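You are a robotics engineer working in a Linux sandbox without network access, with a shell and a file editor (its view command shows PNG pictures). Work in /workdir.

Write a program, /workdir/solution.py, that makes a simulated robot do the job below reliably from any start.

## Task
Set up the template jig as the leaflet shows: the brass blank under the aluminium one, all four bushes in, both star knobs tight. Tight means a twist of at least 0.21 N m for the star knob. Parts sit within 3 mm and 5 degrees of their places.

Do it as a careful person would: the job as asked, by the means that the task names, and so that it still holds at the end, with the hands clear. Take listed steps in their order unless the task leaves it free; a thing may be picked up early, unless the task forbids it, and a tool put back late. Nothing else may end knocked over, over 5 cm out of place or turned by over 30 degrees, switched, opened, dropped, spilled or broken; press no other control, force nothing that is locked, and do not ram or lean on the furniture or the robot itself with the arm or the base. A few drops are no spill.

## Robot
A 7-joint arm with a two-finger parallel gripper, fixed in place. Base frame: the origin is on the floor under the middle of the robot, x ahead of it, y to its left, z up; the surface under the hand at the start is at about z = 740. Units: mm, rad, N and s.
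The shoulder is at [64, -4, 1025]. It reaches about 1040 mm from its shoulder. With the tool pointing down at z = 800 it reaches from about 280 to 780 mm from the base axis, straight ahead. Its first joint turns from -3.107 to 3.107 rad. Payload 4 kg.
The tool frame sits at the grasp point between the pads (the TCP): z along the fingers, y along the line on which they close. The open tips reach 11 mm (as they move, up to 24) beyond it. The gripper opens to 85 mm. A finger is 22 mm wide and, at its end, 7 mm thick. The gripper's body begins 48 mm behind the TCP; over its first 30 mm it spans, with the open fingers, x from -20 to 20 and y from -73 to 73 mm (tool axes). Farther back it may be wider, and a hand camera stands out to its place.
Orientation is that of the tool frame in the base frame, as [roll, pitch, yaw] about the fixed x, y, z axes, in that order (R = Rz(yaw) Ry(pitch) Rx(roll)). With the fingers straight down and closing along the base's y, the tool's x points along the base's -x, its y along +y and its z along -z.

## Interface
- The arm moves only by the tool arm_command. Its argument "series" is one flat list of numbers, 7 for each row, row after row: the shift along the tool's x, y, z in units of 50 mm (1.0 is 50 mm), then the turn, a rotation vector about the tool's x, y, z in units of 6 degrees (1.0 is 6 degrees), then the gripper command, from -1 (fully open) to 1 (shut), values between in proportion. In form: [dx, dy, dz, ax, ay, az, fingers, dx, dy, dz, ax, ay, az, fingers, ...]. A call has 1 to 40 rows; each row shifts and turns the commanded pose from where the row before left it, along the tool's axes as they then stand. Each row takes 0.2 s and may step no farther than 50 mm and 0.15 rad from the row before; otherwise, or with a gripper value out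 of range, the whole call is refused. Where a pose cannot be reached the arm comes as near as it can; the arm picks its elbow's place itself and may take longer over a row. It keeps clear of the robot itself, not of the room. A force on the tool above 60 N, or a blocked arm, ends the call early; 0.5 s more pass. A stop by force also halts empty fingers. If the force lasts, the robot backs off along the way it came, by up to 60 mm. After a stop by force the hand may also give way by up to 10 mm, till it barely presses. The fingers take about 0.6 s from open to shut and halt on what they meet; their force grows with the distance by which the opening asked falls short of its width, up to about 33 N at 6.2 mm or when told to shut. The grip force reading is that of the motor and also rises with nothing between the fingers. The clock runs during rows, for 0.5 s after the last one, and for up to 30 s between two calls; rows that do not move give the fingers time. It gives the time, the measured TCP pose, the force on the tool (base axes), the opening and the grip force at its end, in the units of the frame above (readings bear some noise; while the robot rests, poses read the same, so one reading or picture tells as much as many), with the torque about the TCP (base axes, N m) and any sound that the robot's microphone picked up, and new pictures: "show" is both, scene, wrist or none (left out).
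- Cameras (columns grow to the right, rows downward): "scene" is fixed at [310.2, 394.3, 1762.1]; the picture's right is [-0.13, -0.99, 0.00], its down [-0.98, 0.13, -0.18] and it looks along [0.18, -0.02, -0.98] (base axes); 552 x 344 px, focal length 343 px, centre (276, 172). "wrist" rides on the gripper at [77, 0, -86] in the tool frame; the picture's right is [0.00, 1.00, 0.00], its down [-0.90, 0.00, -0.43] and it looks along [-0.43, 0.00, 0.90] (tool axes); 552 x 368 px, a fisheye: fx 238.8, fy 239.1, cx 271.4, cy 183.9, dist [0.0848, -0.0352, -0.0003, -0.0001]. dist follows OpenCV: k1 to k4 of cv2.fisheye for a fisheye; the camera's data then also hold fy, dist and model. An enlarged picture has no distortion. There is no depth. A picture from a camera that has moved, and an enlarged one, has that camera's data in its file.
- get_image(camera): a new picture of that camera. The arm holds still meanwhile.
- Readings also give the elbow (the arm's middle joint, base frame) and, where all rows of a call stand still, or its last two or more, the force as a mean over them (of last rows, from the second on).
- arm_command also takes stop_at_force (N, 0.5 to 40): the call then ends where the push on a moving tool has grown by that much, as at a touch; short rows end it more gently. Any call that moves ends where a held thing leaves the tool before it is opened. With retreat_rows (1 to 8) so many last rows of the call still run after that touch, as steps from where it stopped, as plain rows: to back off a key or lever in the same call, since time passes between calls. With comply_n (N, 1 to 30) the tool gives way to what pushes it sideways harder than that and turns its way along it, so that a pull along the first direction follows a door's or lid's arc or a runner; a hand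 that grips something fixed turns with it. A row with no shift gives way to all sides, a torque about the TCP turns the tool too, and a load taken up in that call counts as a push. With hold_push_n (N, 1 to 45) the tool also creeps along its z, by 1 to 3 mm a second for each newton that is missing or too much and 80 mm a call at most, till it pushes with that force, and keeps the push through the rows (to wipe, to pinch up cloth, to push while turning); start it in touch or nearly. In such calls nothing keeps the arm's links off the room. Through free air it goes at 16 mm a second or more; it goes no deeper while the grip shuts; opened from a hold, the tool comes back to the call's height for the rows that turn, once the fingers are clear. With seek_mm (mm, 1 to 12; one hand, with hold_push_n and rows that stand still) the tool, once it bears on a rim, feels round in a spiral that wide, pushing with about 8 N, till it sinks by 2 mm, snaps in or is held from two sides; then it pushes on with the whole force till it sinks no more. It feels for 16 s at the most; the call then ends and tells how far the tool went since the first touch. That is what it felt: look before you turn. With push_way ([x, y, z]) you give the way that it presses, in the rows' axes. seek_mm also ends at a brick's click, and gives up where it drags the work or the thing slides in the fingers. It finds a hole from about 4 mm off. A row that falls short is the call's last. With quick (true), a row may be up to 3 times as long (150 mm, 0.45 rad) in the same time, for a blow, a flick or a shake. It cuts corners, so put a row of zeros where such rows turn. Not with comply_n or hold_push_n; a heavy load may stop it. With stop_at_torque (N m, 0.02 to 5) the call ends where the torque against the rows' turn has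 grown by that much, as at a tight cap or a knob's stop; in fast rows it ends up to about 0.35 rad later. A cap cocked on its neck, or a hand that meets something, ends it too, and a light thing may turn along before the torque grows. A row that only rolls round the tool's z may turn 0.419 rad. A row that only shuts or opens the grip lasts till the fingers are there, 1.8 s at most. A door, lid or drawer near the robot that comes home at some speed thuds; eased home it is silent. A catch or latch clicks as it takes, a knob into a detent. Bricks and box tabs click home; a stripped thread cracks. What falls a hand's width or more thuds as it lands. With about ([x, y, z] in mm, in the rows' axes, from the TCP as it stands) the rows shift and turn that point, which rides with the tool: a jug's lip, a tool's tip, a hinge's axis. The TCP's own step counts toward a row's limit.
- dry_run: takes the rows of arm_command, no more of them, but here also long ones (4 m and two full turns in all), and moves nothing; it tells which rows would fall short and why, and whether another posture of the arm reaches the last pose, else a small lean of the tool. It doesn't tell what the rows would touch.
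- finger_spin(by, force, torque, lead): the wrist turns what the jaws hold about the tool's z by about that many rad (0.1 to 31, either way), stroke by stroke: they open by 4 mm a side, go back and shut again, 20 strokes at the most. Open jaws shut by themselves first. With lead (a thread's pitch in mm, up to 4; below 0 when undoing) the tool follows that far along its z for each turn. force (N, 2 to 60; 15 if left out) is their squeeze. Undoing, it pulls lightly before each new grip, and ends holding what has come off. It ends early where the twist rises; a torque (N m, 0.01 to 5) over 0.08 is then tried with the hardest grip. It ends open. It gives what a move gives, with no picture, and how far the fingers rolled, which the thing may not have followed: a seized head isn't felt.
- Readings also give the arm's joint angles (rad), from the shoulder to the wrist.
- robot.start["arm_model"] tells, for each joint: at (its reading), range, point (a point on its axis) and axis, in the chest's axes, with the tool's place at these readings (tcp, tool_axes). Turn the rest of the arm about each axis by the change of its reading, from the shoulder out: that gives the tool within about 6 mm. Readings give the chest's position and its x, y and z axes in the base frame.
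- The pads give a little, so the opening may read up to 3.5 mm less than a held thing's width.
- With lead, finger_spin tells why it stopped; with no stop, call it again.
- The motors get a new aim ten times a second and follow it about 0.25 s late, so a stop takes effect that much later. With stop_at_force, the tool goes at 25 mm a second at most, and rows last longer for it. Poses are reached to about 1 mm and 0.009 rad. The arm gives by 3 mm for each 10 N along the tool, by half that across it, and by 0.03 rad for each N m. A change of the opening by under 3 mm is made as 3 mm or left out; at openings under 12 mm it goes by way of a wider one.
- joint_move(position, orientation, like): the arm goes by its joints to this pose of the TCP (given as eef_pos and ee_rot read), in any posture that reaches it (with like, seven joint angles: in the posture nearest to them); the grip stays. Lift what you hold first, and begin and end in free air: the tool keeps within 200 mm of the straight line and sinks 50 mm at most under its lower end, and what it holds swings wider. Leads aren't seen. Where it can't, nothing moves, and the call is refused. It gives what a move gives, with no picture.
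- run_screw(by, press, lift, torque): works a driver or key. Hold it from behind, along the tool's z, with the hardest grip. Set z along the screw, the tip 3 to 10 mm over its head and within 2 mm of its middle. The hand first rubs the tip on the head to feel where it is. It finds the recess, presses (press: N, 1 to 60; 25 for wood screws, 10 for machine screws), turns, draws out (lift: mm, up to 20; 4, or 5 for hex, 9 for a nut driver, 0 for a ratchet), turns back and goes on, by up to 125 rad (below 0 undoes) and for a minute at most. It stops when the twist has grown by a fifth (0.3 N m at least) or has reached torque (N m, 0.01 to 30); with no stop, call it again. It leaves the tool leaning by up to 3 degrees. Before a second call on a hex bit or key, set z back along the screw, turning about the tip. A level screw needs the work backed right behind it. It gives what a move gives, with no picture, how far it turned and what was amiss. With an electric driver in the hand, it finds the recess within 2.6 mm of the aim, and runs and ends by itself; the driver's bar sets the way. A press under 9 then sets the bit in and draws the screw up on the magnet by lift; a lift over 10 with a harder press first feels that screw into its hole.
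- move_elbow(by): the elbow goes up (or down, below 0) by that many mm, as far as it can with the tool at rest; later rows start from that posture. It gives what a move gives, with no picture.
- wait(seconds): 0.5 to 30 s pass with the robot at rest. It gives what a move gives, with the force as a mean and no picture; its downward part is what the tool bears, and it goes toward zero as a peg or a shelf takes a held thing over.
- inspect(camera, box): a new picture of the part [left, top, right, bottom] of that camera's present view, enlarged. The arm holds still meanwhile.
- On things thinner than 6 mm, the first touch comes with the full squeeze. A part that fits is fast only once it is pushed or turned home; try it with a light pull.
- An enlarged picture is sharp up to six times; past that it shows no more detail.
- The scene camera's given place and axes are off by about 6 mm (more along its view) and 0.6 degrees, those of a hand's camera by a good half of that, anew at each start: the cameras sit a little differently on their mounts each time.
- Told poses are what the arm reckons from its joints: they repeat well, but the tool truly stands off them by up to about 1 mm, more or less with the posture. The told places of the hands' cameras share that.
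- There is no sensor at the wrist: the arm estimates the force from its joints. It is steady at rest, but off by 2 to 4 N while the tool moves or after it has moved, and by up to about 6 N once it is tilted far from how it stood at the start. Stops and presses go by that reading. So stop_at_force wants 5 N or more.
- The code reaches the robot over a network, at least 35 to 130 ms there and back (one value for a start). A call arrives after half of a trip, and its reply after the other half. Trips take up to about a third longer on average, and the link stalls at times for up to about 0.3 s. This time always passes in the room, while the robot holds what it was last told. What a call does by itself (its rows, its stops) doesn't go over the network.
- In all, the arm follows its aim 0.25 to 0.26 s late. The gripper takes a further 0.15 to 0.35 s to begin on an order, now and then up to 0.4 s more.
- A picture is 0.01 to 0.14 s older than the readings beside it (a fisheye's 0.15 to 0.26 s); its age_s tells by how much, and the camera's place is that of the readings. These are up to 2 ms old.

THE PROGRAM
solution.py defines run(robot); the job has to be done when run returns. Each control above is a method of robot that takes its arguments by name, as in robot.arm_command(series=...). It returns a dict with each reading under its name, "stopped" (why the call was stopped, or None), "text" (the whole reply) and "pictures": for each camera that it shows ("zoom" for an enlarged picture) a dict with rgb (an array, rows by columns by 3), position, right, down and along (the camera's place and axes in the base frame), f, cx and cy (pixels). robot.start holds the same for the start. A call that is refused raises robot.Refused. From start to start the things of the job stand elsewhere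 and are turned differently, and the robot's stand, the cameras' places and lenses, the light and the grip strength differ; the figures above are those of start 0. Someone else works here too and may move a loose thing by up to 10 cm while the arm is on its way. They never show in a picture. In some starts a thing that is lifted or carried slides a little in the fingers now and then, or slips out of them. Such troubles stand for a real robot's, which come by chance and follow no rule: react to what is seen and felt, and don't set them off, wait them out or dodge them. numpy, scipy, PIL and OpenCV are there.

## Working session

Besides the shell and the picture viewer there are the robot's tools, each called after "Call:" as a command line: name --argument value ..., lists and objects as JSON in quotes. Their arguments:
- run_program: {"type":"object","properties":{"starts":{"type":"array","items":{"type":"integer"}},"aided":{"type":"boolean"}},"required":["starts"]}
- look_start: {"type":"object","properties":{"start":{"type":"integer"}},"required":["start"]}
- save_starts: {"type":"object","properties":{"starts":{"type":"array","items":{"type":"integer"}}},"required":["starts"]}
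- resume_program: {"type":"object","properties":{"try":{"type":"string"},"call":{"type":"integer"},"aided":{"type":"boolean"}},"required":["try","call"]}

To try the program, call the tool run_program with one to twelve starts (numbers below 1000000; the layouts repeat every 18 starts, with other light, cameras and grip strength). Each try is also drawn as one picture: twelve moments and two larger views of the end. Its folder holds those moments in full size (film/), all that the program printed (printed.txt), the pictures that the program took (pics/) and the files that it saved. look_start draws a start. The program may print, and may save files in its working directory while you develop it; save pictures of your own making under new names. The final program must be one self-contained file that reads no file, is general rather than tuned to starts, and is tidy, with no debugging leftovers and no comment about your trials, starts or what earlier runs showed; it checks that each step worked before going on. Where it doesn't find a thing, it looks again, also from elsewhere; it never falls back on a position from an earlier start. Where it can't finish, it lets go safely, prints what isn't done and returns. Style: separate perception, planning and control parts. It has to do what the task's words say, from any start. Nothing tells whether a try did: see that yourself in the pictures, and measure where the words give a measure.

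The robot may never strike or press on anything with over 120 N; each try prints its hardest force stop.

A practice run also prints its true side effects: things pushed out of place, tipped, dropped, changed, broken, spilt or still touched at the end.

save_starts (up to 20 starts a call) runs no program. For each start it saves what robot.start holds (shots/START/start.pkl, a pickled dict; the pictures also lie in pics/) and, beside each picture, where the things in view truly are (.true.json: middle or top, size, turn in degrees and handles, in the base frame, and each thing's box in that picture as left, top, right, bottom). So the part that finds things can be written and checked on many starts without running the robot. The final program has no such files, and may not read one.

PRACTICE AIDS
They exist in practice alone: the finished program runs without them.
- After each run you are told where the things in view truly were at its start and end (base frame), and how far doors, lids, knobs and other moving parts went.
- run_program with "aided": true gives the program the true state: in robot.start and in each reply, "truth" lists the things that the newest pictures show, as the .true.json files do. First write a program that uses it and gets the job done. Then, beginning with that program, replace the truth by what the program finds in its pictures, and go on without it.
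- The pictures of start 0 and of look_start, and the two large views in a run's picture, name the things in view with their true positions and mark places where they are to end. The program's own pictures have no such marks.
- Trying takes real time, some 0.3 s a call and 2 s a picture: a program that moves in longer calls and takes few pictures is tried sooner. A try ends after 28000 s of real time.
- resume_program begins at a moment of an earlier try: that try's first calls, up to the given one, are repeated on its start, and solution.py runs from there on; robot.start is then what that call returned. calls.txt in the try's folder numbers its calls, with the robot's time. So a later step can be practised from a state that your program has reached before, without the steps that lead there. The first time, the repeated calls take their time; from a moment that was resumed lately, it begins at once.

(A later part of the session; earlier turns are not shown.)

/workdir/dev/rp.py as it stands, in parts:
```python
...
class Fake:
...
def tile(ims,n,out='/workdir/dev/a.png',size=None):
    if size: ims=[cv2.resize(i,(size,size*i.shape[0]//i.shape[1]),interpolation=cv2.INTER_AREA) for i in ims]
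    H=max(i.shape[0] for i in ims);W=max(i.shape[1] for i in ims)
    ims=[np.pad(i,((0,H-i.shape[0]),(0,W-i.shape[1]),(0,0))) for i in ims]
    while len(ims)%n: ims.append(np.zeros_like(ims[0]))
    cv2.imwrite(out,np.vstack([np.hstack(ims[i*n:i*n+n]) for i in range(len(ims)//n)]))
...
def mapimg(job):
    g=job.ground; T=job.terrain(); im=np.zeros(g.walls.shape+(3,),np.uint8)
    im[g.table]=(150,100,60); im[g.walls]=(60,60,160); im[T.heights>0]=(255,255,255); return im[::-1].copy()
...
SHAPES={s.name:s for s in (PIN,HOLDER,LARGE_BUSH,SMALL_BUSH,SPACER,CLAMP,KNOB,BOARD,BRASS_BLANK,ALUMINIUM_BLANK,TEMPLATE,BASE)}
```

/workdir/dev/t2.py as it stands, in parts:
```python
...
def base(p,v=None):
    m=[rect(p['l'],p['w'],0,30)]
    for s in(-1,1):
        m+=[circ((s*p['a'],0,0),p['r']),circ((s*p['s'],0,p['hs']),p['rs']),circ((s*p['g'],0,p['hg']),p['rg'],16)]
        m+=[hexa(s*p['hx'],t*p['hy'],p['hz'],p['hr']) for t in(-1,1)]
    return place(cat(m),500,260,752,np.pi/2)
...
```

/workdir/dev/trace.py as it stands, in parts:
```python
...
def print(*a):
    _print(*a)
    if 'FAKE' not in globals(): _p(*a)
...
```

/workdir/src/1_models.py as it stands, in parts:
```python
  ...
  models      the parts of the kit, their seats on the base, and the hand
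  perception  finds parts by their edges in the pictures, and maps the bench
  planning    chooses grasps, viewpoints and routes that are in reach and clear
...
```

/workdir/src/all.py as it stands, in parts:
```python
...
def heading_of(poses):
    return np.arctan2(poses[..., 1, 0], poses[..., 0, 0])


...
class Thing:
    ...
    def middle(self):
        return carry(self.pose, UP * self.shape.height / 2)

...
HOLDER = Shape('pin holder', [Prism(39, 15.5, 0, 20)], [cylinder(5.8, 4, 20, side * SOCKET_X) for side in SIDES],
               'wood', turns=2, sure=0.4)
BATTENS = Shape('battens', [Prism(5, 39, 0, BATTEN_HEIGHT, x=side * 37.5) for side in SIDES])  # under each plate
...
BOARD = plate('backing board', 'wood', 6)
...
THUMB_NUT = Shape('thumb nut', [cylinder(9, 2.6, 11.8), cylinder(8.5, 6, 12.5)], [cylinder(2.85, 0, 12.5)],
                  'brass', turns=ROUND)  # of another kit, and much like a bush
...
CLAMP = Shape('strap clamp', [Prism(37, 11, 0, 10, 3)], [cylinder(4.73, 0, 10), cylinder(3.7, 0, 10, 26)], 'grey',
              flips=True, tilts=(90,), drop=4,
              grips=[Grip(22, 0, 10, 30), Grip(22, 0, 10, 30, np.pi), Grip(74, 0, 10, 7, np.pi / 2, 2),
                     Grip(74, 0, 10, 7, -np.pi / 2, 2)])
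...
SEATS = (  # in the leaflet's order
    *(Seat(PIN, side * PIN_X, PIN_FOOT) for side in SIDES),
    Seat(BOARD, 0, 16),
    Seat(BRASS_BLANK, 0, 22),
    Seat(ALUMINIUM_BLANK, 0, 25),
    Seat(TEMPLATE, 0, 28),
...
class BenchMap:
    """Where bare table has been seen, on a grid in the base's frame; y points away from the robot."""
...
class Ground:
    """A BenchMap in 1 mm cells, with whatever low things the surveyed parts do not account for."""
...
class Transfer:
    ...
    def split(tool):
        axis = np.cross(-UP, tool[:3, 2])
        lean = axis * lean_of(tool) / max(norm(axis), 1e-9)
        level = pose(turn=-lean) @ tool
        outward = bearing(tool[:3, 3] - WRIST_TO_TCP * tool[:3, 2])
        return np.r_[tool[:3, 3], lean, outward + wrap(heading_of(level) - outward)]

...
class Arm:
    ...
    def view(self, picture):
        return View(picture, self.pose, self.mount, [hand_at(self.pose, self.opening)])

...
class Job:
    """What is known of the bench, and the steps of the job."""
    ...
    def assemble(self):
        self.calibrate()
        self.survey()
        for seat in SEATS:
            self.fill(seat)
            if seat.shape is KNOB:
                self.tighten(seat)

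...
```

```bash
cd /workdir; ls dev; cat dev/rp.py; cat dev/trace.py; cat dev/build.sh; cat dev/odd.py; cat dev/ed.py
```

```text
a.png
b.png
build.sh
calls.py
ed.py
exp1.py
exp2.py
exp3.py
exp4.py
exp5.py
exp6.py
exp7.py
geo.py
lib.py
m_scene0.png
m_scene1.png
m_wrist0.png
m_wrist1.png
mo.py
mont.py
odd.py
pnp.pkl
rp.py
show.py
t1.py
t2.py
t3.py
t4.py
tp1.py
tp10.py
tp11.py
tp2.py
tp3.py
tp4.py
tp5.py
tp6.py
tp7.py
tp8.py
tp9.py
trace.py
vers
wrap.py
"""offline replay helpers"""
import sys,pickle,time,json,glob
SRC=''.join(open(f).read() for f in sorted(glob.glob('/workdir/src/[1-4]_*.py')))
open('/tmp/all.py','w').write(SRC); exec(compile(SRC,'/tmp/all.py','exec'))
np.set_printoptions(precision=2,suppress=True,linewidth=200)
class End(BaseException): pass
class Fake:
    class Refused(Exception): pass
    def __init__(s,d):
        s.log=pickle.load(open(f'/workdir/runs/{d}/log.pkl','rb')); s.start=s.log[0][2]; s.i=0
    def __getattr__(s,name):
        def call(**kw):
            s.i+=1
            if s.i>=len(s.log): raise End('log ended')
            n,k,out=s.log[s.i]
            if n!=name: raise End(f'diverged at {s.i}: {name} vs {n}')
            if 'refused' in out: raise s.Refused(out['refused'])
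            return out
        return call
NAMES={'locating pin':PIN,'brown backing board':BOARD,'brass blank':BRASS_BLANK,'long aluminium blank':ALUMINIUM_BLANK,'red drill template':TEMPLATE,'large drill bush':LARGE_BUSH,'small drill bush':SMALL_BUSH,'blue heel spacer':SPACER,'strap clamp':CLAMP,'star knob':KNOB}
def truth(n):
    T={}
    for f in glob.glob(f'/workdir/shots/{n%18}/pics/*.true.json'):
        for t in json.load(open(f))['things']:
            if t['name'] in NAMES: T[(t['name'],*t['centre'])]=Thing(NAMES[t['name']],pose((*t['centre'][:2],t['foot_top_z'][0]),(0,0,np.radians(t['yaw']))))
    return list(T.values())
def overlay(view,things,sc=1,others=()):
    im=cv2.resize(view.rgb[...,::-1],None,fx=sc,fy=sc)
    for t in things:
        tr=Trace(view,t,others)
        for u in tr.pixels(inv(view.camera)@t.pose): cv2.circle(im,tuple(np.clip(((u+.5)*sc-.5)*16,-1e6,1e6).astype(int)),10,(0,255,0),-1,cv2.LINE_AA,4)
    return im
def tile(ims,n,out='/workdir/dev/a.png',size=None):
    if size: ims=[cv2.resize(i,(size,size*i.shape[0]//i.shape[1]),interpolation=cv2.INTER_AREA) for i in ims]
    H=max(i.shape[0] for i in ims);W=max(i.shape[1] for i in ims)
    ims=[np.pad(i,((0,H-i.shape[0]),(0,W-i.shape[1]),(0,0))) for i in ims]
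    while len(ims)%n: ims.append(np.zeros_like(ims[0]))
    cv2.imwrite(out,np.vstack([np.hstack(ims[i*n:i*n+n]) for i in range(len(ims)//n)]))
VIEWS=[]
_v=Arm.view
def _view(s,p): VIEWS.append(_v(s,p)); return VIEWS[-1]
Arm.view=_view
def mapimg(job):
    g=job.ground; T=job.terrain(); im=np.zeros(g.walls.shape+(3,),np.uint8)
    im[g.table]=(150,100,60); im[g.walls]=(60,60,160); im[T.heights>0]=(255,255,255); return im[::-1].copy()
def crop(v,t,things,sz=400,m=1.4,others=()):
    c=v.project(t.middle[None])[0]; h=v.scale(t.middle)*max(t.shape.radius,t.shape.height/2)*m; sc=sz/2/h
    im=cv2.warpAffine(v.rgb[...,::-1],np.array([[sc,0,sz/2-c[0]*sc],[0,sc,sz/2-c[1]*sc]]),(sz,sz),flags=cv2.INTER_CUBIC)
    im=(255*(im/255.)**0.6).astype(np.uint8)
    for t,col in things:
        for u in Trace(v,t,others).pixels(inv(v.camera)@t.pose): cv2.circle(im,tuple(np.clip(((u-c)*sc+sz/2)*16,-1e6,1e6).astype(int)),14,col,-1,cv2.LINE_AA,4)
    return im
SHAPES={s.name:s for s in (PIN,HOLDER,LARGE_BUSH,SMALL_BUSH,SPACER,CLAMP,KNOB,BOARD,BRASS_BLANK,ALUMINIUM_BLANK,TEMPLATE,BASE)}
_TR=open('trace.txt','w') if 'FAKE' not in globals() else sys.stdout
_print=print
def _p(*a): _print(f'#{_n()}',*a,file=_TR,flush=True)
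def print(*a):
    _print(*a)
    if 'FAKE' not in globals(): _p(*a)
def _hook(cls, name, show):
    f = getattr(cls, name)
    def g(self, *a, **k):
        out = f(self, *a, **k)
        try: show(self, out, *a, **k)
        except Exception as e: _p('hook', name, repr(e))
        return out
    setattr(cls, name, g)
def _n(): return len(REC.log) - 1 if 'REC' in globals() else FAKE.i
def _d(v): return np.round(np.degrees(v), 1)
_hook(Job, 'calibrate', lambda s, o: _p('base', s.base.pose[:3, 3], _d(turn_of(s.base.pose))[2], round(s.base.score, 2)))
_hook(Job, 'survey', lambda s, o: _p('survey', ' '.join(f'{t.shape.name[:5]}:{t.score:.2f}' for t in s.loose + s.fixtures if t.score)))
_hook(Job, 'plan', lambda s, t, p, g: setattr(s,'_plan',f'{p.shape.name} at {p.middle} tilt {_d(p.tilt)} cost {t.cost:.1f} lean {_d(lean_of(t.pick))}/{_d(lean_of(t.goal @ t.grasp.tool))} play {t.grasp.play} short {t.short:.1f} {"" if t.final else "ASIDE"}'))
_pick=Job.pick
def _pk2(s,p,t): _p('PICK',s._plan,'sight',s._sight); _pick(s,p,t)
Job.pick=_pk2
_ref=refine
def refine(*a,**k):
    global _LAST
    _LAST=(a[1],_ref(*a,**k)); return _LAST[1]
_hook(Job,'sight',lambda s,o,p,t: setattr(s,'_sight',f'{_LAST[1].score:.2f}'))
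_hook(Job, 'look_back', lambda s, o, e: _p(f'  back {o.score:.2f} off {o.middle - e.middle} {_d(turn_of(o.pose @ inv(e.pose)))}'))
def _lu(s,o,g,h,guide): s.arm._g=o[0]; _p(f'  hand {_INF} guide {_LAST[1].score:.2f} {(o[1][:3, 3] - g[:3, 3])[:2]}')
_hook(Job, 'line_up', _lu)
_hook(Job, 'knob_at', lambda s, o, d: _p(f'  knob {o.score:.2f} off {o.pose[:3, 3] - d[:3, 3]}'))
_hook(Job, 'confirm', lambda s, o, g: _p(f'  confirm {g.middle} {g.score:.2f} tilt {_d(g.tilt)} ->', o.middle, round(o.score, 2), _d(o.tilt)))
_hook(Job, 'overlook', lambda s, o, sp,d,r: d<300 and _p('  overlook',sp,o is not None))
_inf = in_fingers
def in_fingers(view, e):
    global _INF
    o = _inf(view, e); _INF=f'{o.score:.2f} off {o.middle - e.middle} {_d(turn_of(o.pose @ inv(e.pose)))}'; return o
def _low(s, o, depth, force=7):
    if depth>0 and getattr(s,'_g',None) is not None: _p(f'  down {(s.pose - s._g)[:3, 3]} of {depth:.1f} F {s.reading["force"]} {(o or "")[11:18]}'); s._g2=s._g; s._g=None
    elif o: _p(f'  lower {depth:.1f} {o[:50]} F {s.reading["force"]}')
_hook(Arm, 'lower', _low)
_hook(Arm, 'seek', lambda s,o,r: _p(f'  seek {(s.pose - s._g2)[:3, 3]} {str(s.reading["stopped"])[18:40]} t {s.reading["t"]}'))
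_hook(Arm, 'spin', lambda s,o: _p(f'  spin {s.pose[:3, 3]} {s.reading.get("fingers rolled")} {str(s.reading["stopped"])[:50]}'))
#!/bin/bash
cd /workdir; cat src/[1-4]_*.py > src/all.py
if [ "$1" = final ]; then cp src/all.py solution.py; else cat src/all.py dev/wrap.py $1 > solution.py; fi
python3 -c "import ast;ast.parse(open('/workdir/solution.py').read())"; wc -l solution.py
# the unusual lines of traces
import sys,re,glob
for d in sorted(glob.glob(f'/workdir/runs/{sys.argv[1]}*')):
    L=[re.sub(' +',' ',l.rstrip()) for l in open(d+'/trace.txt')]
    print('==',d.split('/')[-1],L[0][4:],'| seeks',sum(' seek ' in l for l in L),'|',L[-1][5:])
    pick=''; downs=0
    for l in L[1:-1]:
        odd=False
        if 'PICK' in l:
            pick=l; downs=0; odd='ASIDE' in l or float(l.split()[-1])<0.6 or float(re.search(r'tilt (\S+)',l)[1])>3
            if odd: print('  ',l[:125]); pick=''
            continue
        if ' hand ' in l:
            v=[float(x) for x in re.findall(r'-?\d+\.\d*',l)]; downs+=1; odd=v[0]<0.52 or max(map(abs,v[1:4]))>1.5 or max(map(abs,v[4:7]))>1.5 or downs>1
        elif ' back ' in l:
            v=[float(x) for x in re.findall(r'-?\d+\.\d*',l)]; odd=v[0]<0.56 or max(map(abs,v[1:4]))>1.5
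        elif ' knob ' in l: odd=float(l.split()[2])<0.56
        elif any(w in l for w in ('again','confirm','overlook','Stopping','lower','hook','Error')): odd=True
        if odd:
            print('  ',(pick.split(' at ')[0].split('PICK')[1] if pick else ''),l[:125]); pick=''
def edit(f,*pairs):
    p='/workdir/src/'+{1:'1_models.py',2:'2_perception.py',3:'3_planning.py',4:'4_control.py'}[f]; s=open(p).read()
    for a,b in zip(pairs[::2],pairs[1::2]):
        assert s.count(a)==1,(s.count(a),a)
        s=s.replace(a,b)
    open(p,'w').write(s)
def swap(f,start,end,new):
    p='/workdir/src/'+{1:'1_models.py',2:'2_perception.py',3:'3_planning.py',4:'4_control.py'}[f]; s=open(p).read()
    assert s.count(start)==1,(s.count(start),start)
    i=s.index(start); j=s.index(end,i+1) if end else len(s)
    open(p,'w').write(s[:i]+new+s[j:])
```

```bash
cd /workdir; python3 dev/odd.py 022; cat dev/wrap.py; cat dev/tp9.py; cat dev/calls.py; nproc; free -g
```

```text
== 022_start1 base [ 259.36 -501.03 740.08] -179.9 0.69 | seeks 1 | calls 294 real 862 cpu 34
== 022_start10 base [500.85 260.18 739.76] -89.9 0.72 | seeks 1 | calls 219 real 435 cpu 39
    strap clamp #210 Trying again: the strap clamp slipped out of the fingers.
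    #212 overlook [563.81 281.88 739.76] True
    #216 confirm [467.79 245.65 759.67] 0.55 tilt 83.0 -> [464.61 248.72 735.87] 0.56 81.7


# ---------------------------------------------------------------- dev wrapper (not in the final file)
import pickle as _pk, time as _time, traceback as _tb
np.set_printoptions(precision=2, suppress=True, linewidth=200)
_run = run
class _Rec:
    def __init__(s, robot):
        s.r = robot; s.start = robot.start; s.Refused = robot.Refused; s.log = [('start', {}, dict(robot.start))]
    def __getattr__(s, name):
        f = getattr(s.r, name)
        def call(**kw):
            try: out = f(**kw)
            except s.r.Refused as e:
                s.log.append((name, kw, {'refused': str(e)})); raise
            s.log.append((name, kw, dict(out))); return out
        return call
def run(robot):
    global REC
    REC = rec = _Rec(robot); t0 = _time.time(); c0 = _time.process_time()
    try: _run(rec)
    except Exception: print(_tb.format_exc()[-900:])
    finally:
        _pk.dump(rec.log, open('log.pkl', 'wb'))
        print('calls', len(rec.log), 'real', round(_time.time() - t0), 'cpu', round(_time.process_time() - c0))
# replay a run with the source that made it; dump chosen refine results.  usage: run call,call,... [margin]
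import sys,os
src=open('/workdir/dev/rp.py').read()
sol=f'/workdir/runs/{sys.argv[1]}/solution.py'
if not os.path.exists(sol): sol='/workdir/dev/vers/'+sys.argv[1][:3]+'.py'
if os.path.exists(sol) and 'cur' not in sys.argv: src=src.replace("open('/tmp/all.py','w')",f"SRC=open('{sol}').read().split('# ---------------------------------------------------------------- dev wrapper')[0]; open('/tmp/all.py','w')")
exec(src)
FAKE=Fake(sys.argv[1]); job=Job(FAKE); want=[int(x) for x in sys.argv[2].split(',')]; FAKE.log=FAKE.log[:max(want)+2]
REF=[]; _r=refine
def refine(views,thing,*a,**k):
    o=_r(views,thing,*a,**k)
    if FAKE.i in want: REF.append((FAKE.i,views,thing,o))
    return o
try: job.assemble()
except (End,Unfinished,Setback) as e: print(e)
ims=[]
for i in want:
    R=[r for r in REF if r[0]==i and r[2].shape is not BASE]
    if not R: continue
    R=[r for r in R if r[2].shape is R[0][2].shape]
    print(i,R[0][2].shape.name,[(round(r[3].score,2),(r[3].middle-R[0][2].middle).round(1).tolist()) for r in R][:9])
    b=max(R,key=lambda r:r[3].score)
    ims+=[crop(v,b[3],[(R[0][2],(0,0,255)),(b[3],(0,255,0))],m=float(sys.argv[3]) if len(sys.argv)>3 else 1.4,sz=420) for v in b[1]]
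if ims: tile(ims,min(3,len(ims)))
pickle.dump([(i,[(v.picture,v.carrier,v.mount,FAKE.log[i-1][2].get('opening')) for v in vs],t.shape.name,t.pose,o.pose,o.score) for i,vs,t,o in REF],open('/tmp/refs.pkl','wb'))
import pickle,sys,numpy as np
L=pickle.load(open(f'/workdir/runs/{sys.argv[1]}/log.pkl','rb'))
for i in range(int(sys.argv[2]),min(int(sys.argv[3])+1,len(L))):
    n,k,o=L[i]
    if 'eef_pos' not in o: print(i,n,o.get('refused','')); continue
    print(i,n[:5],len(k.get('series',[]))//7,{a:b for a,b in k.items() if a in('stop_at_force','seek_mm')} or '',o['t'],o['eef_pos'],o['ee_rot'],'F',o['force'],'op',o['opening'],'q',np.round(o['joint angles'],2).tolist() if len(sys.argv)>4 else '',(o['stopped'] or '')[:70])
    if len(sys.argv)>5: print([l for l in o['text'].split('\n') if l.split(':')[0] not in ('t','eef_pos','ee_rot','force','ft_torque','opening','grasp_force','joint angles','elbow','chest position','chest axes','mean force') and not l.startswith('joints allow')])
2
               total        used        free      shared  buff/cache   available
Mem:               3           0           3           0           0           3
Swap:              0           0           0Traceback (most recent call last):
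  File "/workdir/dev/odd.py", line 14, in <module>
    v=[float(x) for x in re.findall(r'-?\d+\.\d*',l)]; downs+=1; odd=v[0]<0.52 or max(map(abs,v[1:4]))>1.5 or max(map(abs,v[4:7]))>1.5 or downs>1
                                                                     ~^^^
IndexError: list index out of range
```

```bash
cd /workdir; sed -i "s/if ' hand ' in l:/if l.split()[1]=='hand':/" dev/odd.py; python3 dev/odd.py 022
```

```text
== 022_start1 base [ 259.36 -501.03 740.08] -179.9 0.69 | seeks 1 | calls 294 real 862 cpu 34
== 022_start10 base [500.85 260.18 739.76] -89.9 0.72 | seeks 1 | calls 219 real 435 cpu 39
    strap clamp #210 Trying again: the strap clamp slipped out of the fingers.
    #212 overlook [563.81 281.88 739.76] True
    #216 confirm [467.79 245.65 759.67] 0.55 tilt 83.0 -> [464.61 248.72 735.87] 0.56 81.7
    #216 Stopping: the strap clamp lies where the hand cannot take it.Traceback (most recent call last):
  File "/workdir/dev/odd.py", line 17, in <module>
    elif ' knob ' in l: odd=float(l.split()[2])<0.56
                            ~~~~~^^^^^^^^^^^^^^
ValueError: could not convert string to float: 'done:'
```

```bash
cd /workdir; sed -i "s/elif ' knob ' in l:/elif l.split()[1]=='knob':/; s/elif ' back ' in l:/elif l.split()[1]=='back':/" dev/odd.py; python3 dev/odd.py 022
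```

```text
== 022_start1 base [ 259.36 -501.03 740.08] -179.9 0.69 | seeks 1 | calls 294 real 862 cpu 34
== 022_start10 base [500.85 260.18 739.76] -89.9 0.72 | seeks 1 | calls 219 real 435 cpu 39
    strap clamp #210 Trying again: the strap clamp slipped out of the fingers.
    #212 overlook [563.81 281.88 739.76] True
    #216 confirm [467.79 245.65 759.67] 0.55 tilt 83.0 -> [464.61 248.72 735.87] 0.56 81.7
    #216 Stopping: the strap clamp lies where the hand cannot take it.
== 022_start11 base [501.54 209.32 739.33] -90.1 0.6 | seeks 2 | calls 298 real 957 cpu 40
== 022_start3 base [ 310.01 -451.19 739.8 ] 180.0 0.66 | seeks 1 | alls 99 real 247 cpu 38
    locating pin #38 Trying again: the locating pin slipped out of the fingers.
    #40 overlook [ 257.46 -450.84 739.8 ] True
    #42 overlook [ 210.01 -471.19 739.8 ] True
    #46 confirm [ 179.37 -420.6 766.89] 0.61 tilt 9.3 -> [ 188.49 -413.79 771.35] 0.15 18.5
    #48 overlook [ 410.01 -471.19 739.8 ] True
    #50 overlook [ 210.01 -291.19 739.8 ] True
    #52 overlook [ 210. -651.19 739.8 ] True
    #54 overlook [ 410.01 -291.19 739.8 ] True
    #56 overlook [ 10.01 -471.18 739.8 ] True
    #60 confirm [ 3.34 -439.83 774.28] 0.59 tilt 3.6 -> [ 3.72 -438.41 766.99] 0.18 3.2
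    #62 overlook [ 410. -651.19 739.8 ] True
    #64 overlook [ 10.01 -291.18 739.8 ] True
    #66 overlook [ 10. -651.18 739.8 ] True
    #71 confirm [ -16.48 -613.34 745.05] 0.70 tilt 88.9 -> [ -12.22 -614.42 748.06] 0.54 81.7
    locating pin #82 hand 0.68 off [ -1.68 0.04 -15.12] [ 0.1 2. -0. ] guide 0.16 [0. 0.]
    #89 hand 0.46 off [-0.27 -0. 10.05] [-0.1 -0.3 0. ] guide 0.20 [0. 0.]
    #96 back 0.53 off [-0.19 -0.03 0.01] [-0. 0. -0.1]
    #96 Stopping: the locating pin lies where the hand cannot take it.
== 022_start5 base [501.09 260.17 739.35] -90.0 0.7 | seeks 0 | calls 319 real 880 cpu 50
    backing board #70 Trying again: the backing board slipped out of the fingers.
    #72 overlook [500.14 260.96 739.35] True
    #76 confirm [500.91 260.54 759.01] 0.81 tilt 1.0 -> [501.01 260.28 758.93] 0.74 1.1
    brass blank #84 hand 0.87 off [ 0.41 -0.06 4.18] [-0. -0.1 -0.1] guide 0.20 [0. 0.]
   #207 PICK strap clamp at [656.11 338.41 744.41] tilt 0.0 cost 7.1 lean 12.0/12.0 play 3.0 short 0.0 ASIDE sight 0.89
   #235 PICK strap clamp at [709.39 558.61 744.67] tilt 0.0 cost 10.6 lean 36.0/36.0 play 3.0 short 0.0 ASIDE sight 0.83
== 022_start7 base [ 260.12 -501.17 739.71] -179.9 0.68 | seeks 0 | calls 226 real 439 cpu 36
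    strap clamp #223 Stopping: the strap clamp lies where the hand cannot take it.
== 022_start8 base [ 310.16 -449.75 740.27] 179.9 0.66 | seeks 0 | alls 64 real 144 cpu 24
    locating pin #61 Stopping: the backing board lies where the hand cannot take it.
== 022_start9 base [500.15 260.3 739.82] -90.1 0.67 | seeks 1 | calls 230 real 459 cpu 36
    strap clamp #227 Stopping: the strap clamp lies where the hand cannot take it.
```

```bash
cd /workdir; cat runs/022_start3/trace.txt | cut -c1-170; python3 dev/calls.py 022_start3 28 42; ls runs/022_start3 runs/022_start3/pics | head -80
```

```text
#19 base [ 310.01 -451.19  739.8 ] 180.0 0.66
#31 survey brass:0.85 alumi:0.90 drill:0.86 strap:0.85 backi:0.83 heel :0.82 small:0.82 small:0.76 heel :0.74 strap:0.72 star :0.68 large:0.68 large:0.68 star :0.68 locat
#33 PICK locating pin at [ 527.62 -490.89  766.45] tilt 0.0 cost 0.3 lean 0.0/0.0 play 6.0 short 0.0  sight 0.84
#38 Trying again: the locating pin slipped out of the fingers.
#40   overlook [ 257.46 -450.84  739.8 ] True
#42   overlook [ 210.01 -471.19  739.8 ] True
#46   confirm [ 179.37 -420.6   766.89] 0.61 tilt 9.3 -> [ 188.49 -413.79  771.35] 0.15 18.5
#48   overlook [ 410.01 -471.19  739.8 ] True
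#50   overlook [ 210.01 -291.19  739.8 ] True
#52   overlook [ 210.   -651.19  739.8 ] True
#54   overlook [ 410.01 -291.19  739.8 ] True
#56   overlook [  10.01 -471.18  739.8 ] True
#60   confirm [   3.34 -439.83  774.28] 0.59 tilt 3.6 -> [   3.72 -438.41  766.99] 0.18 3.2
#62   overlook [ 410.   -651.19  739.8 ] True
#64   overlook [  10.01 -291.18  739.8 ] True
#66   overlook [  10.   -651.18  739.8 ] True
#71   confirm [ -16.48 -613.34  745.05] 0.70 tilt 88.9 -> [ -12.22 -614.42  748.06] 0.54 81.7
#74 PICK locating pin at [ 571.56 -490.95  766.41] tilt 0.0 cost 1.1 lean 0.0/0.0 play 6.0 short 0.0  sight 0.82
#82   hand 0.68 off [ -1.68   0.04 -15.12] [ 0.1  2.  -0. ] guide 0.16 [0. 0.]
#84   down [-0.13  0.12  9.39] of 17.0 F [-1.1, -1.2, 1.3] row 5: 
#85   seek [-0.03  0.42  9.29]  t 208.7
#89   hand 0.46 off [-0.27 -0.   10.05] [-0.1 -0.3  0. ] guide 0.20 [0. 0.]
#92   down [-0.11  0.32 -0.62] of 17.0 F [-0.8, -0.3, 3.0] 
#96   back 0.53 off [-0.19 -0.03  0.01] [-0.   0.  -0.1]
#96 Stopping: the locating pin lies where the hand cannot take it.
#98 Not done: locating pin not in place; backing board not in place; brass blank not in place; aluminium blank not in place; drill template not in place; small bush not i
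#98 calls 99 real 247 cpu 38
28 arm_c 22  70.0 [283.1, -535.2, 982.9] [3.138, -0.148, -1.175] F [-0.7, -1.7, -0.2] op 85.2 q  
29 inspect 
30 arm_c 8  75.3 [475.6, -508.9, 963.7] [-3.141, -0.347, -0.888] F [-1.4, 0.4, -0.4] op 85.2 q  
31 inspect 
32 arm_c 8  80.7 [527.2, -491.3, 838.6] [3.136, 0.0, -1.044] F [-1.7, -1.3, 0.7] op 22.3 q  
33 inspect 
34 arm_c 5  82.4 [527.9, -490.0, 818.6] [3.136, -0.002, -1.035] F [-0.1, -0.2, -0.7] op 22.3 q  
35 arm_c 8 {'stop_at_force': 7.0} 84.6 [527.5, -489.7, 790.7] [3.136, -0.002, -1.035] F [-1.0, -0.1, 1.0] op 22.3 q  
36 arm_c 1  85.7 [527.6, -489.7, 790.9] [3.136, -0.002, -1.035] F [-0.9, -0.2, 1.1] op 10.0 q  
37 arm_c 6 {'stop_at_force': 26.0} 87.5 [527.5, -490.2, 811.6] [3.136, -0.002, -1.035] F [-0.9, -1.3, -0.3] op 10.0 q  
38 arm_c 14  90.4 [257.1, -449.8, 819.6] [3.138, -0.004, -1.044] F [-1.2, -1.2, 1.0] op 0.0 q  stopped in row 13: the held thing left the tool; the commanded pose is
39 arm_c 6  92.2 [229.1, -386.9, 912.8] [3.142, -0.15, -1.159] F [-1.1, -0.8, -0.4] op 85.2 q  
40 inspect 
41 arm_c 4  94.9 [188.9, -404.4, 912.5] [-3.141, -0.149, -1.26] F [0.0, 0.0, -0.1] op 85.2 q  
42 inspect 
runs/022_start3:
calls.txt
film
film.png
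log.pkl
pics
printed.txt
solution.py
trace.txt

runs/022_start3/pics:
000_scene.json
000_scene.png
000_wrist.json
000_wrist.png
001_scene.json
001_scene.png
006_wrist.json
006_wrist.png
008_wrist.json
008_wrist.png
011_zoom.json
011_zoom.png
013_zoom.json
013_zoom.png
016_zoom.json
016_zoom.png
019_zoom.json
019_zoom.png
022_zoom.json
022_zoom.png
024_zoom.json
024_zoom.png
027_zoom.json
027_zoom.png
030_zoom.json
030_zoom.png
033_zoom.json
033_zoom.png
036_zoom.json
036_zoom.png
039_zoom.json
039_zoom.png
042_zoom.json
042_zoom.png
045_zoom.json
045_zoom.png
053_zoom.json
053_zoom.png
056_zoom.json
056_zoom.png
059_zoom.json
059_zoom.png
062_zoom.json
062_zoom.png
064_zoom.json
064_zoom.png
067_zoom.json
067_zoom.png
069_zoom.json
069_zoom.png
072_zoom.json
072_zoom.png
074_zoom.json
074_zoom.png
077_zoom.json
077_zoom.png
079_zoom.json
079_zoom.png
082_zoom.json
082_zoom.png
084_zoom.json
084_zoom.png
087_zoom.json
087_zoom.png
089_zoom.json
089_zoom.png
093_zoom.json
093_zoom.png
096_zoom.json
```

```bash
cd /workdir; python3 - <<'E'
import cv2,numpy as np
d='runs/022_start3/pics/'
ims=[cv2.imread(d+f) for f in ('039_zoom.png','042_zoom.png','082_zoom.png','084_zoom.png','089_zoom.png','096_zoom.png')]
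print([i.shape for i in ims])
ims=[cv2.resize(i,(520,520)) for i in ims]
cv2.imwrite('dev/a.png',np.vstack([np.hstack(ims[:3]),np.hstack(ims[3:])]))
E
sed -n 36,44p runs/022_start3/calls.txt | cut -c1-150
```

```text
[(552, 552, 3), (552, 552, 3), (552, 552, 3), (552, 552, 3), (552, 552, 3), (552, 552, 3)]
36 85.7 s arm_command
37 87.5 s arm_command
38 90.4 s arm_command
39 92.2 s arm_command
40 92.3 s inspect
41 94.9 s arm_command
42 94.9 s inspect
43 100.3 s arm_command
44 100.3 s inspect
```

View /workdir/dev/a.png

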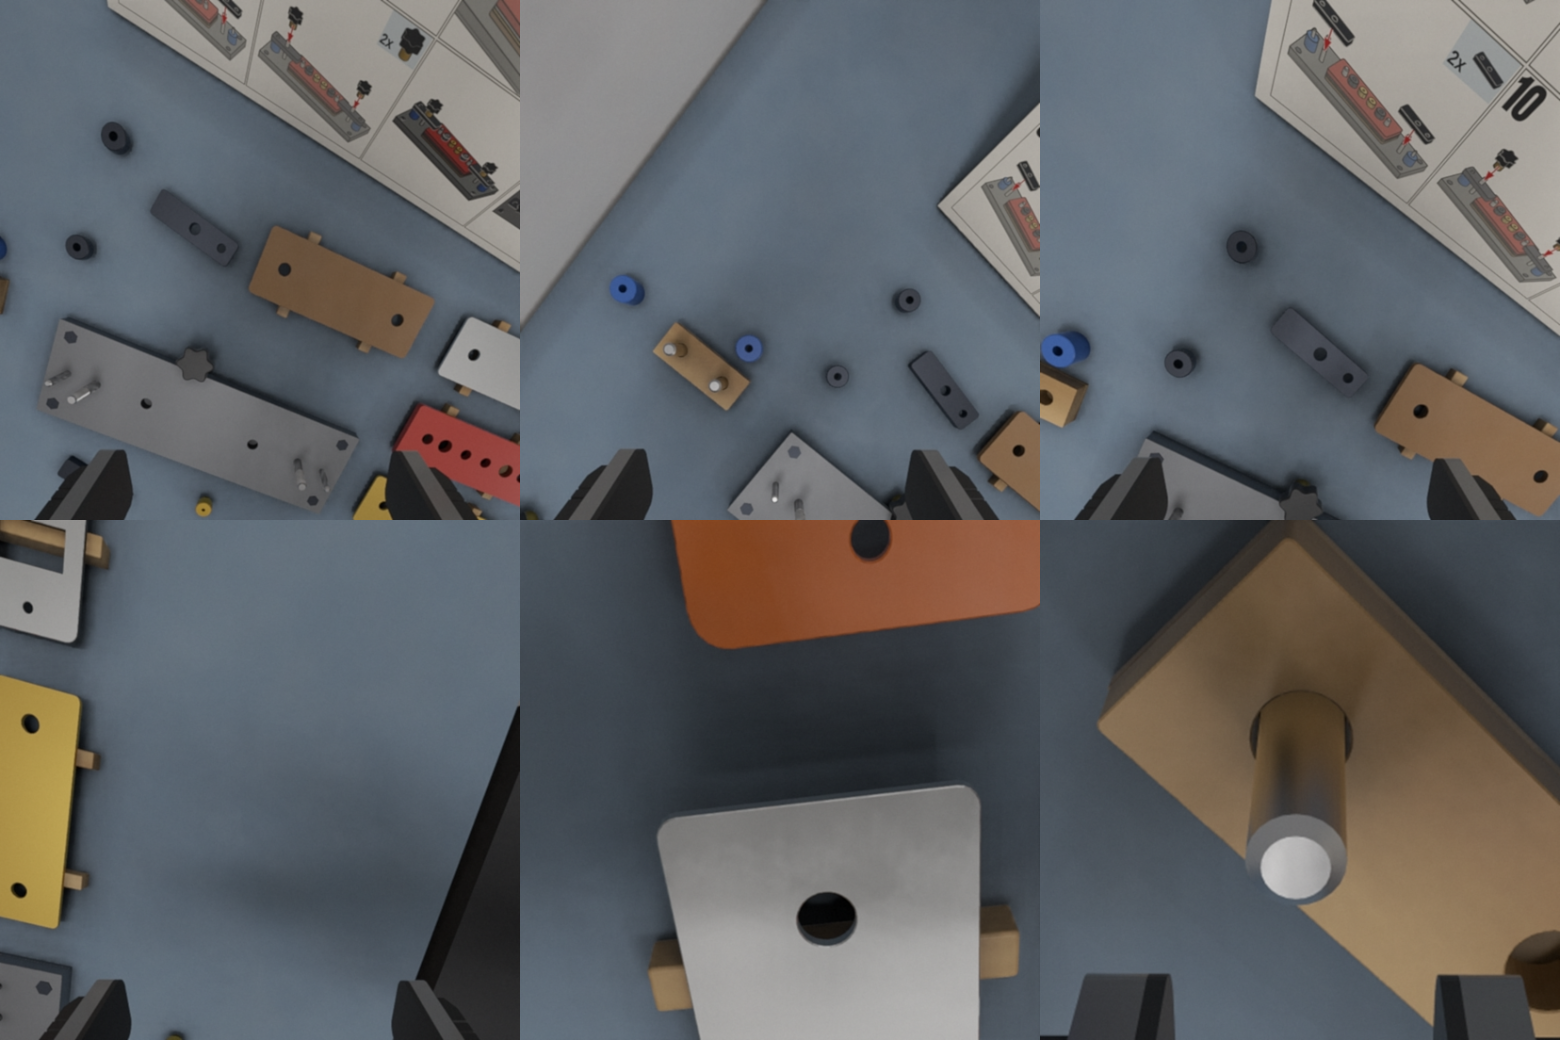

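```bash
cd /workdir; cat > dev/pic.py <<'E'
import pickle,sys,cv2,numpy as np
L=pickle.load(open(f'/workdir/runs/{sys.argv[1]}/log.pkl','rb'))
sz=int(sys.argv[3]) if len(sys.argv)>3 else 520
ims=[]
for i in map(int,sys.argv[2].split(',')):
    p=list(L[i][2]['pictures'].values())[0]['rgb'][...,::-1]
    im=cv2.resize(p,(sz,sz*p.shape[0]//p.shape[1])); im=np.pad(im,((0,sz-im.shape[0]),(0,0),(0,0)))
    im=(255*(im/255.)**0.75).astype(np.uint8); cv2.putText(im,str(i),(5,20),0,.6,(0,255,255),2); ims.append(im)
n=min(3,len(ims))
while len(ims)%n: ims.append(0*ims[0])
cv2.imwrite('/workdir/dev/a.png',np.vstack([np.hstack(ims[i:i+n]) for i in range(0,len(ims),n)]))
E
python3 dev/pic.py 022_start3 40,42,46,82,89,96 450
```

```text
(no output)
```

View /workdir/dev/a.png

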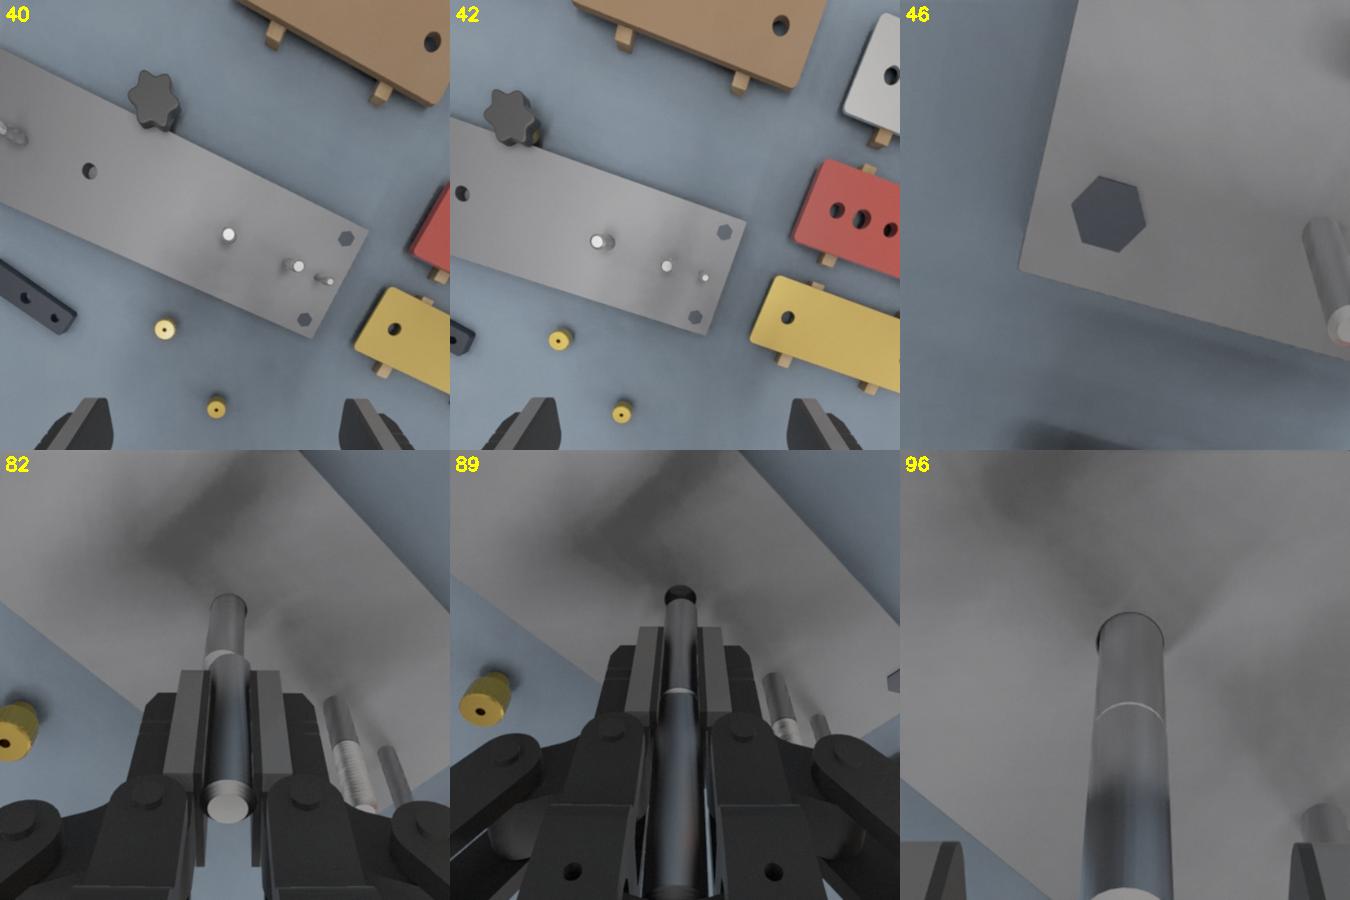

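```bash
cd /workdir; tail -12 runs/022_start10/trace.txt | cut -c1-170; python3 dev/calls.py 022_start10 204 212; python3 dev/pic.py 022_start10 212,214,216 500
```

```text
#189 PICK heel spacer at [312.15 419.3  749.72] tilt 0.0 cost 0.8 lean 0.0/0.0 play 6.0 short 0.0  sight 0.83
#196   hand 0.77 off [-0.57  0.06  0.29] [ 0.  -0.1  0. ] guide 0.61 [ 0.03 -0.38]
#198   down [ 0.4   0.04 31.42] of 40.1 F [0.1, 0.4, -0.7] row 5: 
#199   seek [-0.4  -0.26 -0.38] it sank and bears agai t 353.6
#203   back 0.84 off [-0.45  0.29 -0.04] [-0.  -0.  -0.1]
#205 PICK strap clamp at [592.4  336.53 745.11] tilt 0.0 cost 3.4 lean 0.0/0.0 play 6.0 short 0.0  sight 0.86
#210 Trying again: the strap clamp slipped out of the fingers.
#212   overlook [563.81 281.88 739.76] True
#216   confirm [467.79 245.65 759.67] 0.55 tilt 83.0 -> [464.61 248.72 735.87] 0.56 81.7
#216 Stopping: the strap clamp lies where the hand cannot take it.
#218 Not done: strap clamp not in place; strap clamp not in place; star knob not in place; star knob not in place; star knob not tight; star knob not tight
#218 calls 219 real 435 cpu 39
204 arm_c 7  361.2 [590.5, 336.7, 830.2] [3.141, 0.002, 1.771] F [-0.8, 0.7, -0.2] op 34.6 q  
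205 inspect 
206 arm_c 5  363.2 [591.5, 336.3, 798.4] [3.141, 0.002, 1.77] F [-1.3, 1.4, -0.8] op 34.6 q  
207 arm_c 9 {'stop_at_force': 7.0} 365.6 [591.5, 335.8, 766.2] [3.141, 0.002, 1.77] F [-2.1, 0.4, 0.4] op 34.6 q  
208 arm_c 1  366.7 [591.6, 335.7, 766.5] [3.14, 0.002, 1.77] F [-1.2, -0.5, 0.2] op 22.0 q  
209 arm_c 6 {'stop_at_force': 26.0} 368.5 [591.6, 335.7, 786.0] [3.141, 0.002, 1.77] F [-0.2, 0.6, -0.9] op 22.0 q  
210 arm_c 29  371.3 [563.3, 281.4, 841.0] [-3.14, 0.0, 0.724] F [0.2, 1.0, -0.3] op 0.0 q  stopped in row 11: the held thing left the tool; the commanded pose is
211 arm_c 6  373.1 [502.4, 247.3, 912.2] [3.14, -0.15, 0.508] F [-0.6, 0.4, 0.4] op 84.7 q  
212 inspect 
```

View /workdir/dev/a.png

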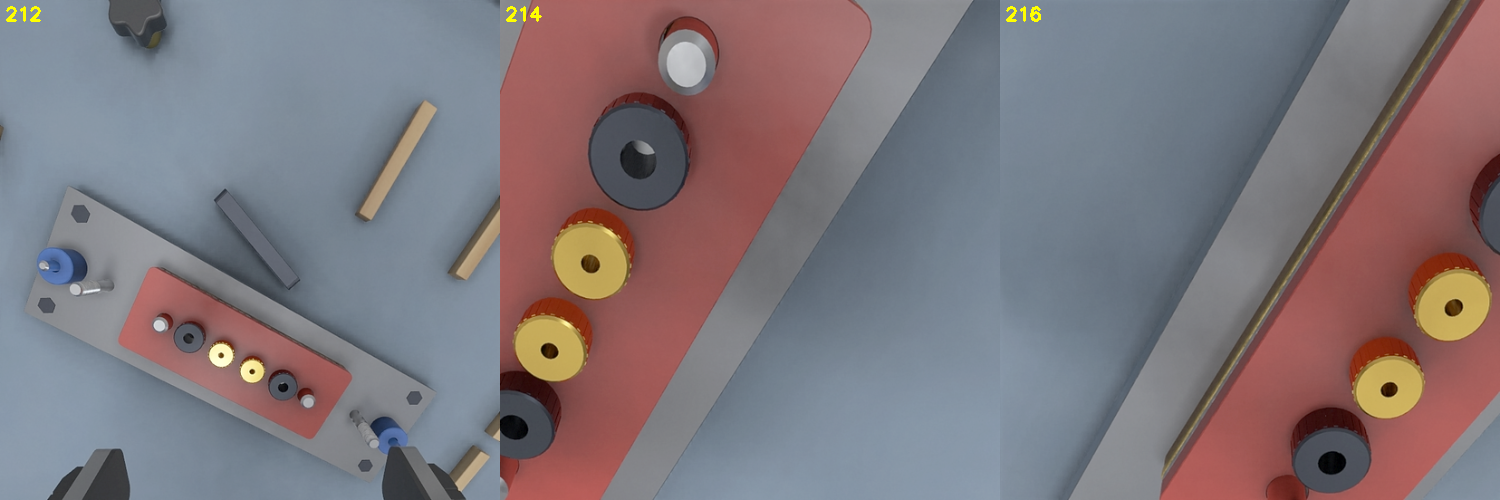

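```bash
cd /workdir; cat > dev/st.py <<'E'
# replay a run with the source that made it, and pickle the job's state at the end (or at a call).  usage: run [call]
import sys,os
src=open('/workdir/dev/rp.py').read()
sol=f'/workdir/runs/{sys.argv[1]}/solution.py'
src=src.replace("open('/tmp/all.py','w')",f"SRC=open('{sol}').read().split('# ---------------------------------------------------------------- dev wrapper')[0]; open('/tmp/all.py','w')")
exec(src)
FAKE=Fake(sys.argv[1]); job=Job(FAKE)
if len(sys.argv)>2: FAKE.log=FAKE.log[:int(sys.argv[2])+1]
try: job.assemble()
except (End,Unfinished,Setback) as e: print(e,FAKE.i)
pk=lambda t:(t.shape.name,t.pose,t.score)
S=dict(base=pk(job.base),loose=[pk(t) for t in job.loose],fixtures=[pk(t) for t in job.fixtures],seated={SEATS.index(s):pk(t) for s,t in job.seated.items()},
  bare=job.bench.bare,ground=dict(job.ground.__dict__),mount=job.arm.mount,i=FAKE.i)
pickle.dump(S,open(f'/workdir/dev/state/{sys.argv[1]}.pkl','wb'))
E
mkdir -p dev/state
cat >> dev/rp.py <<'E'
SHAPES.update({s.name:s for s in (BATTENS,THUMB_NUT)})
def state(run):
    S=pickle.load(open(f'/workdir/dev/state/{run}.pkl','rb')); F=Fake(run); job=Job(F); un=lambda t:Thing(SHAPES[t[0]],t[1],t[2])
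    job.base=un(S['base']); job.loose=[un(t) for t in S['loose']]; job.fixtures=[un(t) for t in S['fixtures']]; job.seated={SEATS[i]:un(t) for i,t in S['seated'].items()}
    job.bench=BenchMap(job.base.pose); job.bench.bare=S['bare']; job.ground=Ground.__new__(Ground); job.ground.__dict__.update(S['ground']); job.arm.mount=S['mount']; job.log=F.log
    return job
def view_at(job,i):
    k=i
    while 'eef_pos' not in job.log[k][2]: k-=1
    job.arm.reading=job.log[k][2]
    return job.arm.view(list(job.log[i][2]['pictures'].values())[0])
E
(python3 dev/st.py 022_start7; python3 dev/st.py 022_start8; python3 dev/st.py 022_start3 40) & (python3 dev/st.py 022_start9;  python3 dev/st.py 022_start10 211); wait
cat > /tmp/t.py <<'E'
exec(open('/workdir/dev/rp.py').read())
ims=[]
for r in ('022_start7','022_start9','022_start8'):
    job=state(r); ims.append(mapimg(job)[250:900,140:1140])
    print(r,[(t.shape.name,t.middle.round().tolist(),round(np.degrees(heading_of(t.pose))),round(t.score,2)) for t in job.loose+job.fixtures if t.shape in (CLAMP,BOARD,HOLDER)])
tile(ims,2,size=780)
E
python3 /tmp/t.py
```

```text
the strap clamp lies where the hand cannot take it 227
the strap clamp lies where the hand cannot take it 223
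the backing board lies where the hand cannot take it 61
Trying again: the strap clamp slipped out of the fingers.
log ended 212
Trying again: the locating pin slipped out of the fingers.
log ended 41
022_start7 [('strap clamp', [533.0, -669.0, 745.0], 78, 0.82), ('pin holder', [499.0, -542.0, 750.0], 0, 0.55)]
022_start9 [('strap clamp', [606.0, 600.0, 745.0], 68, 0.72), ('pin holder', [541.0, 499.0, 750.0], 90, 0.55)]
022_start8 [('backing board', [241.0, -607.0, 755.0], 0, 0.87), ('strap clamp', [654.0, -552.0, 745.0], 168, 0.77), ('strap clamp', [514.0, -586.0, 745.0], -126, 0.66), ('pin holder', [550.0, -490.0, 750.0], 0, 0.55)]
```

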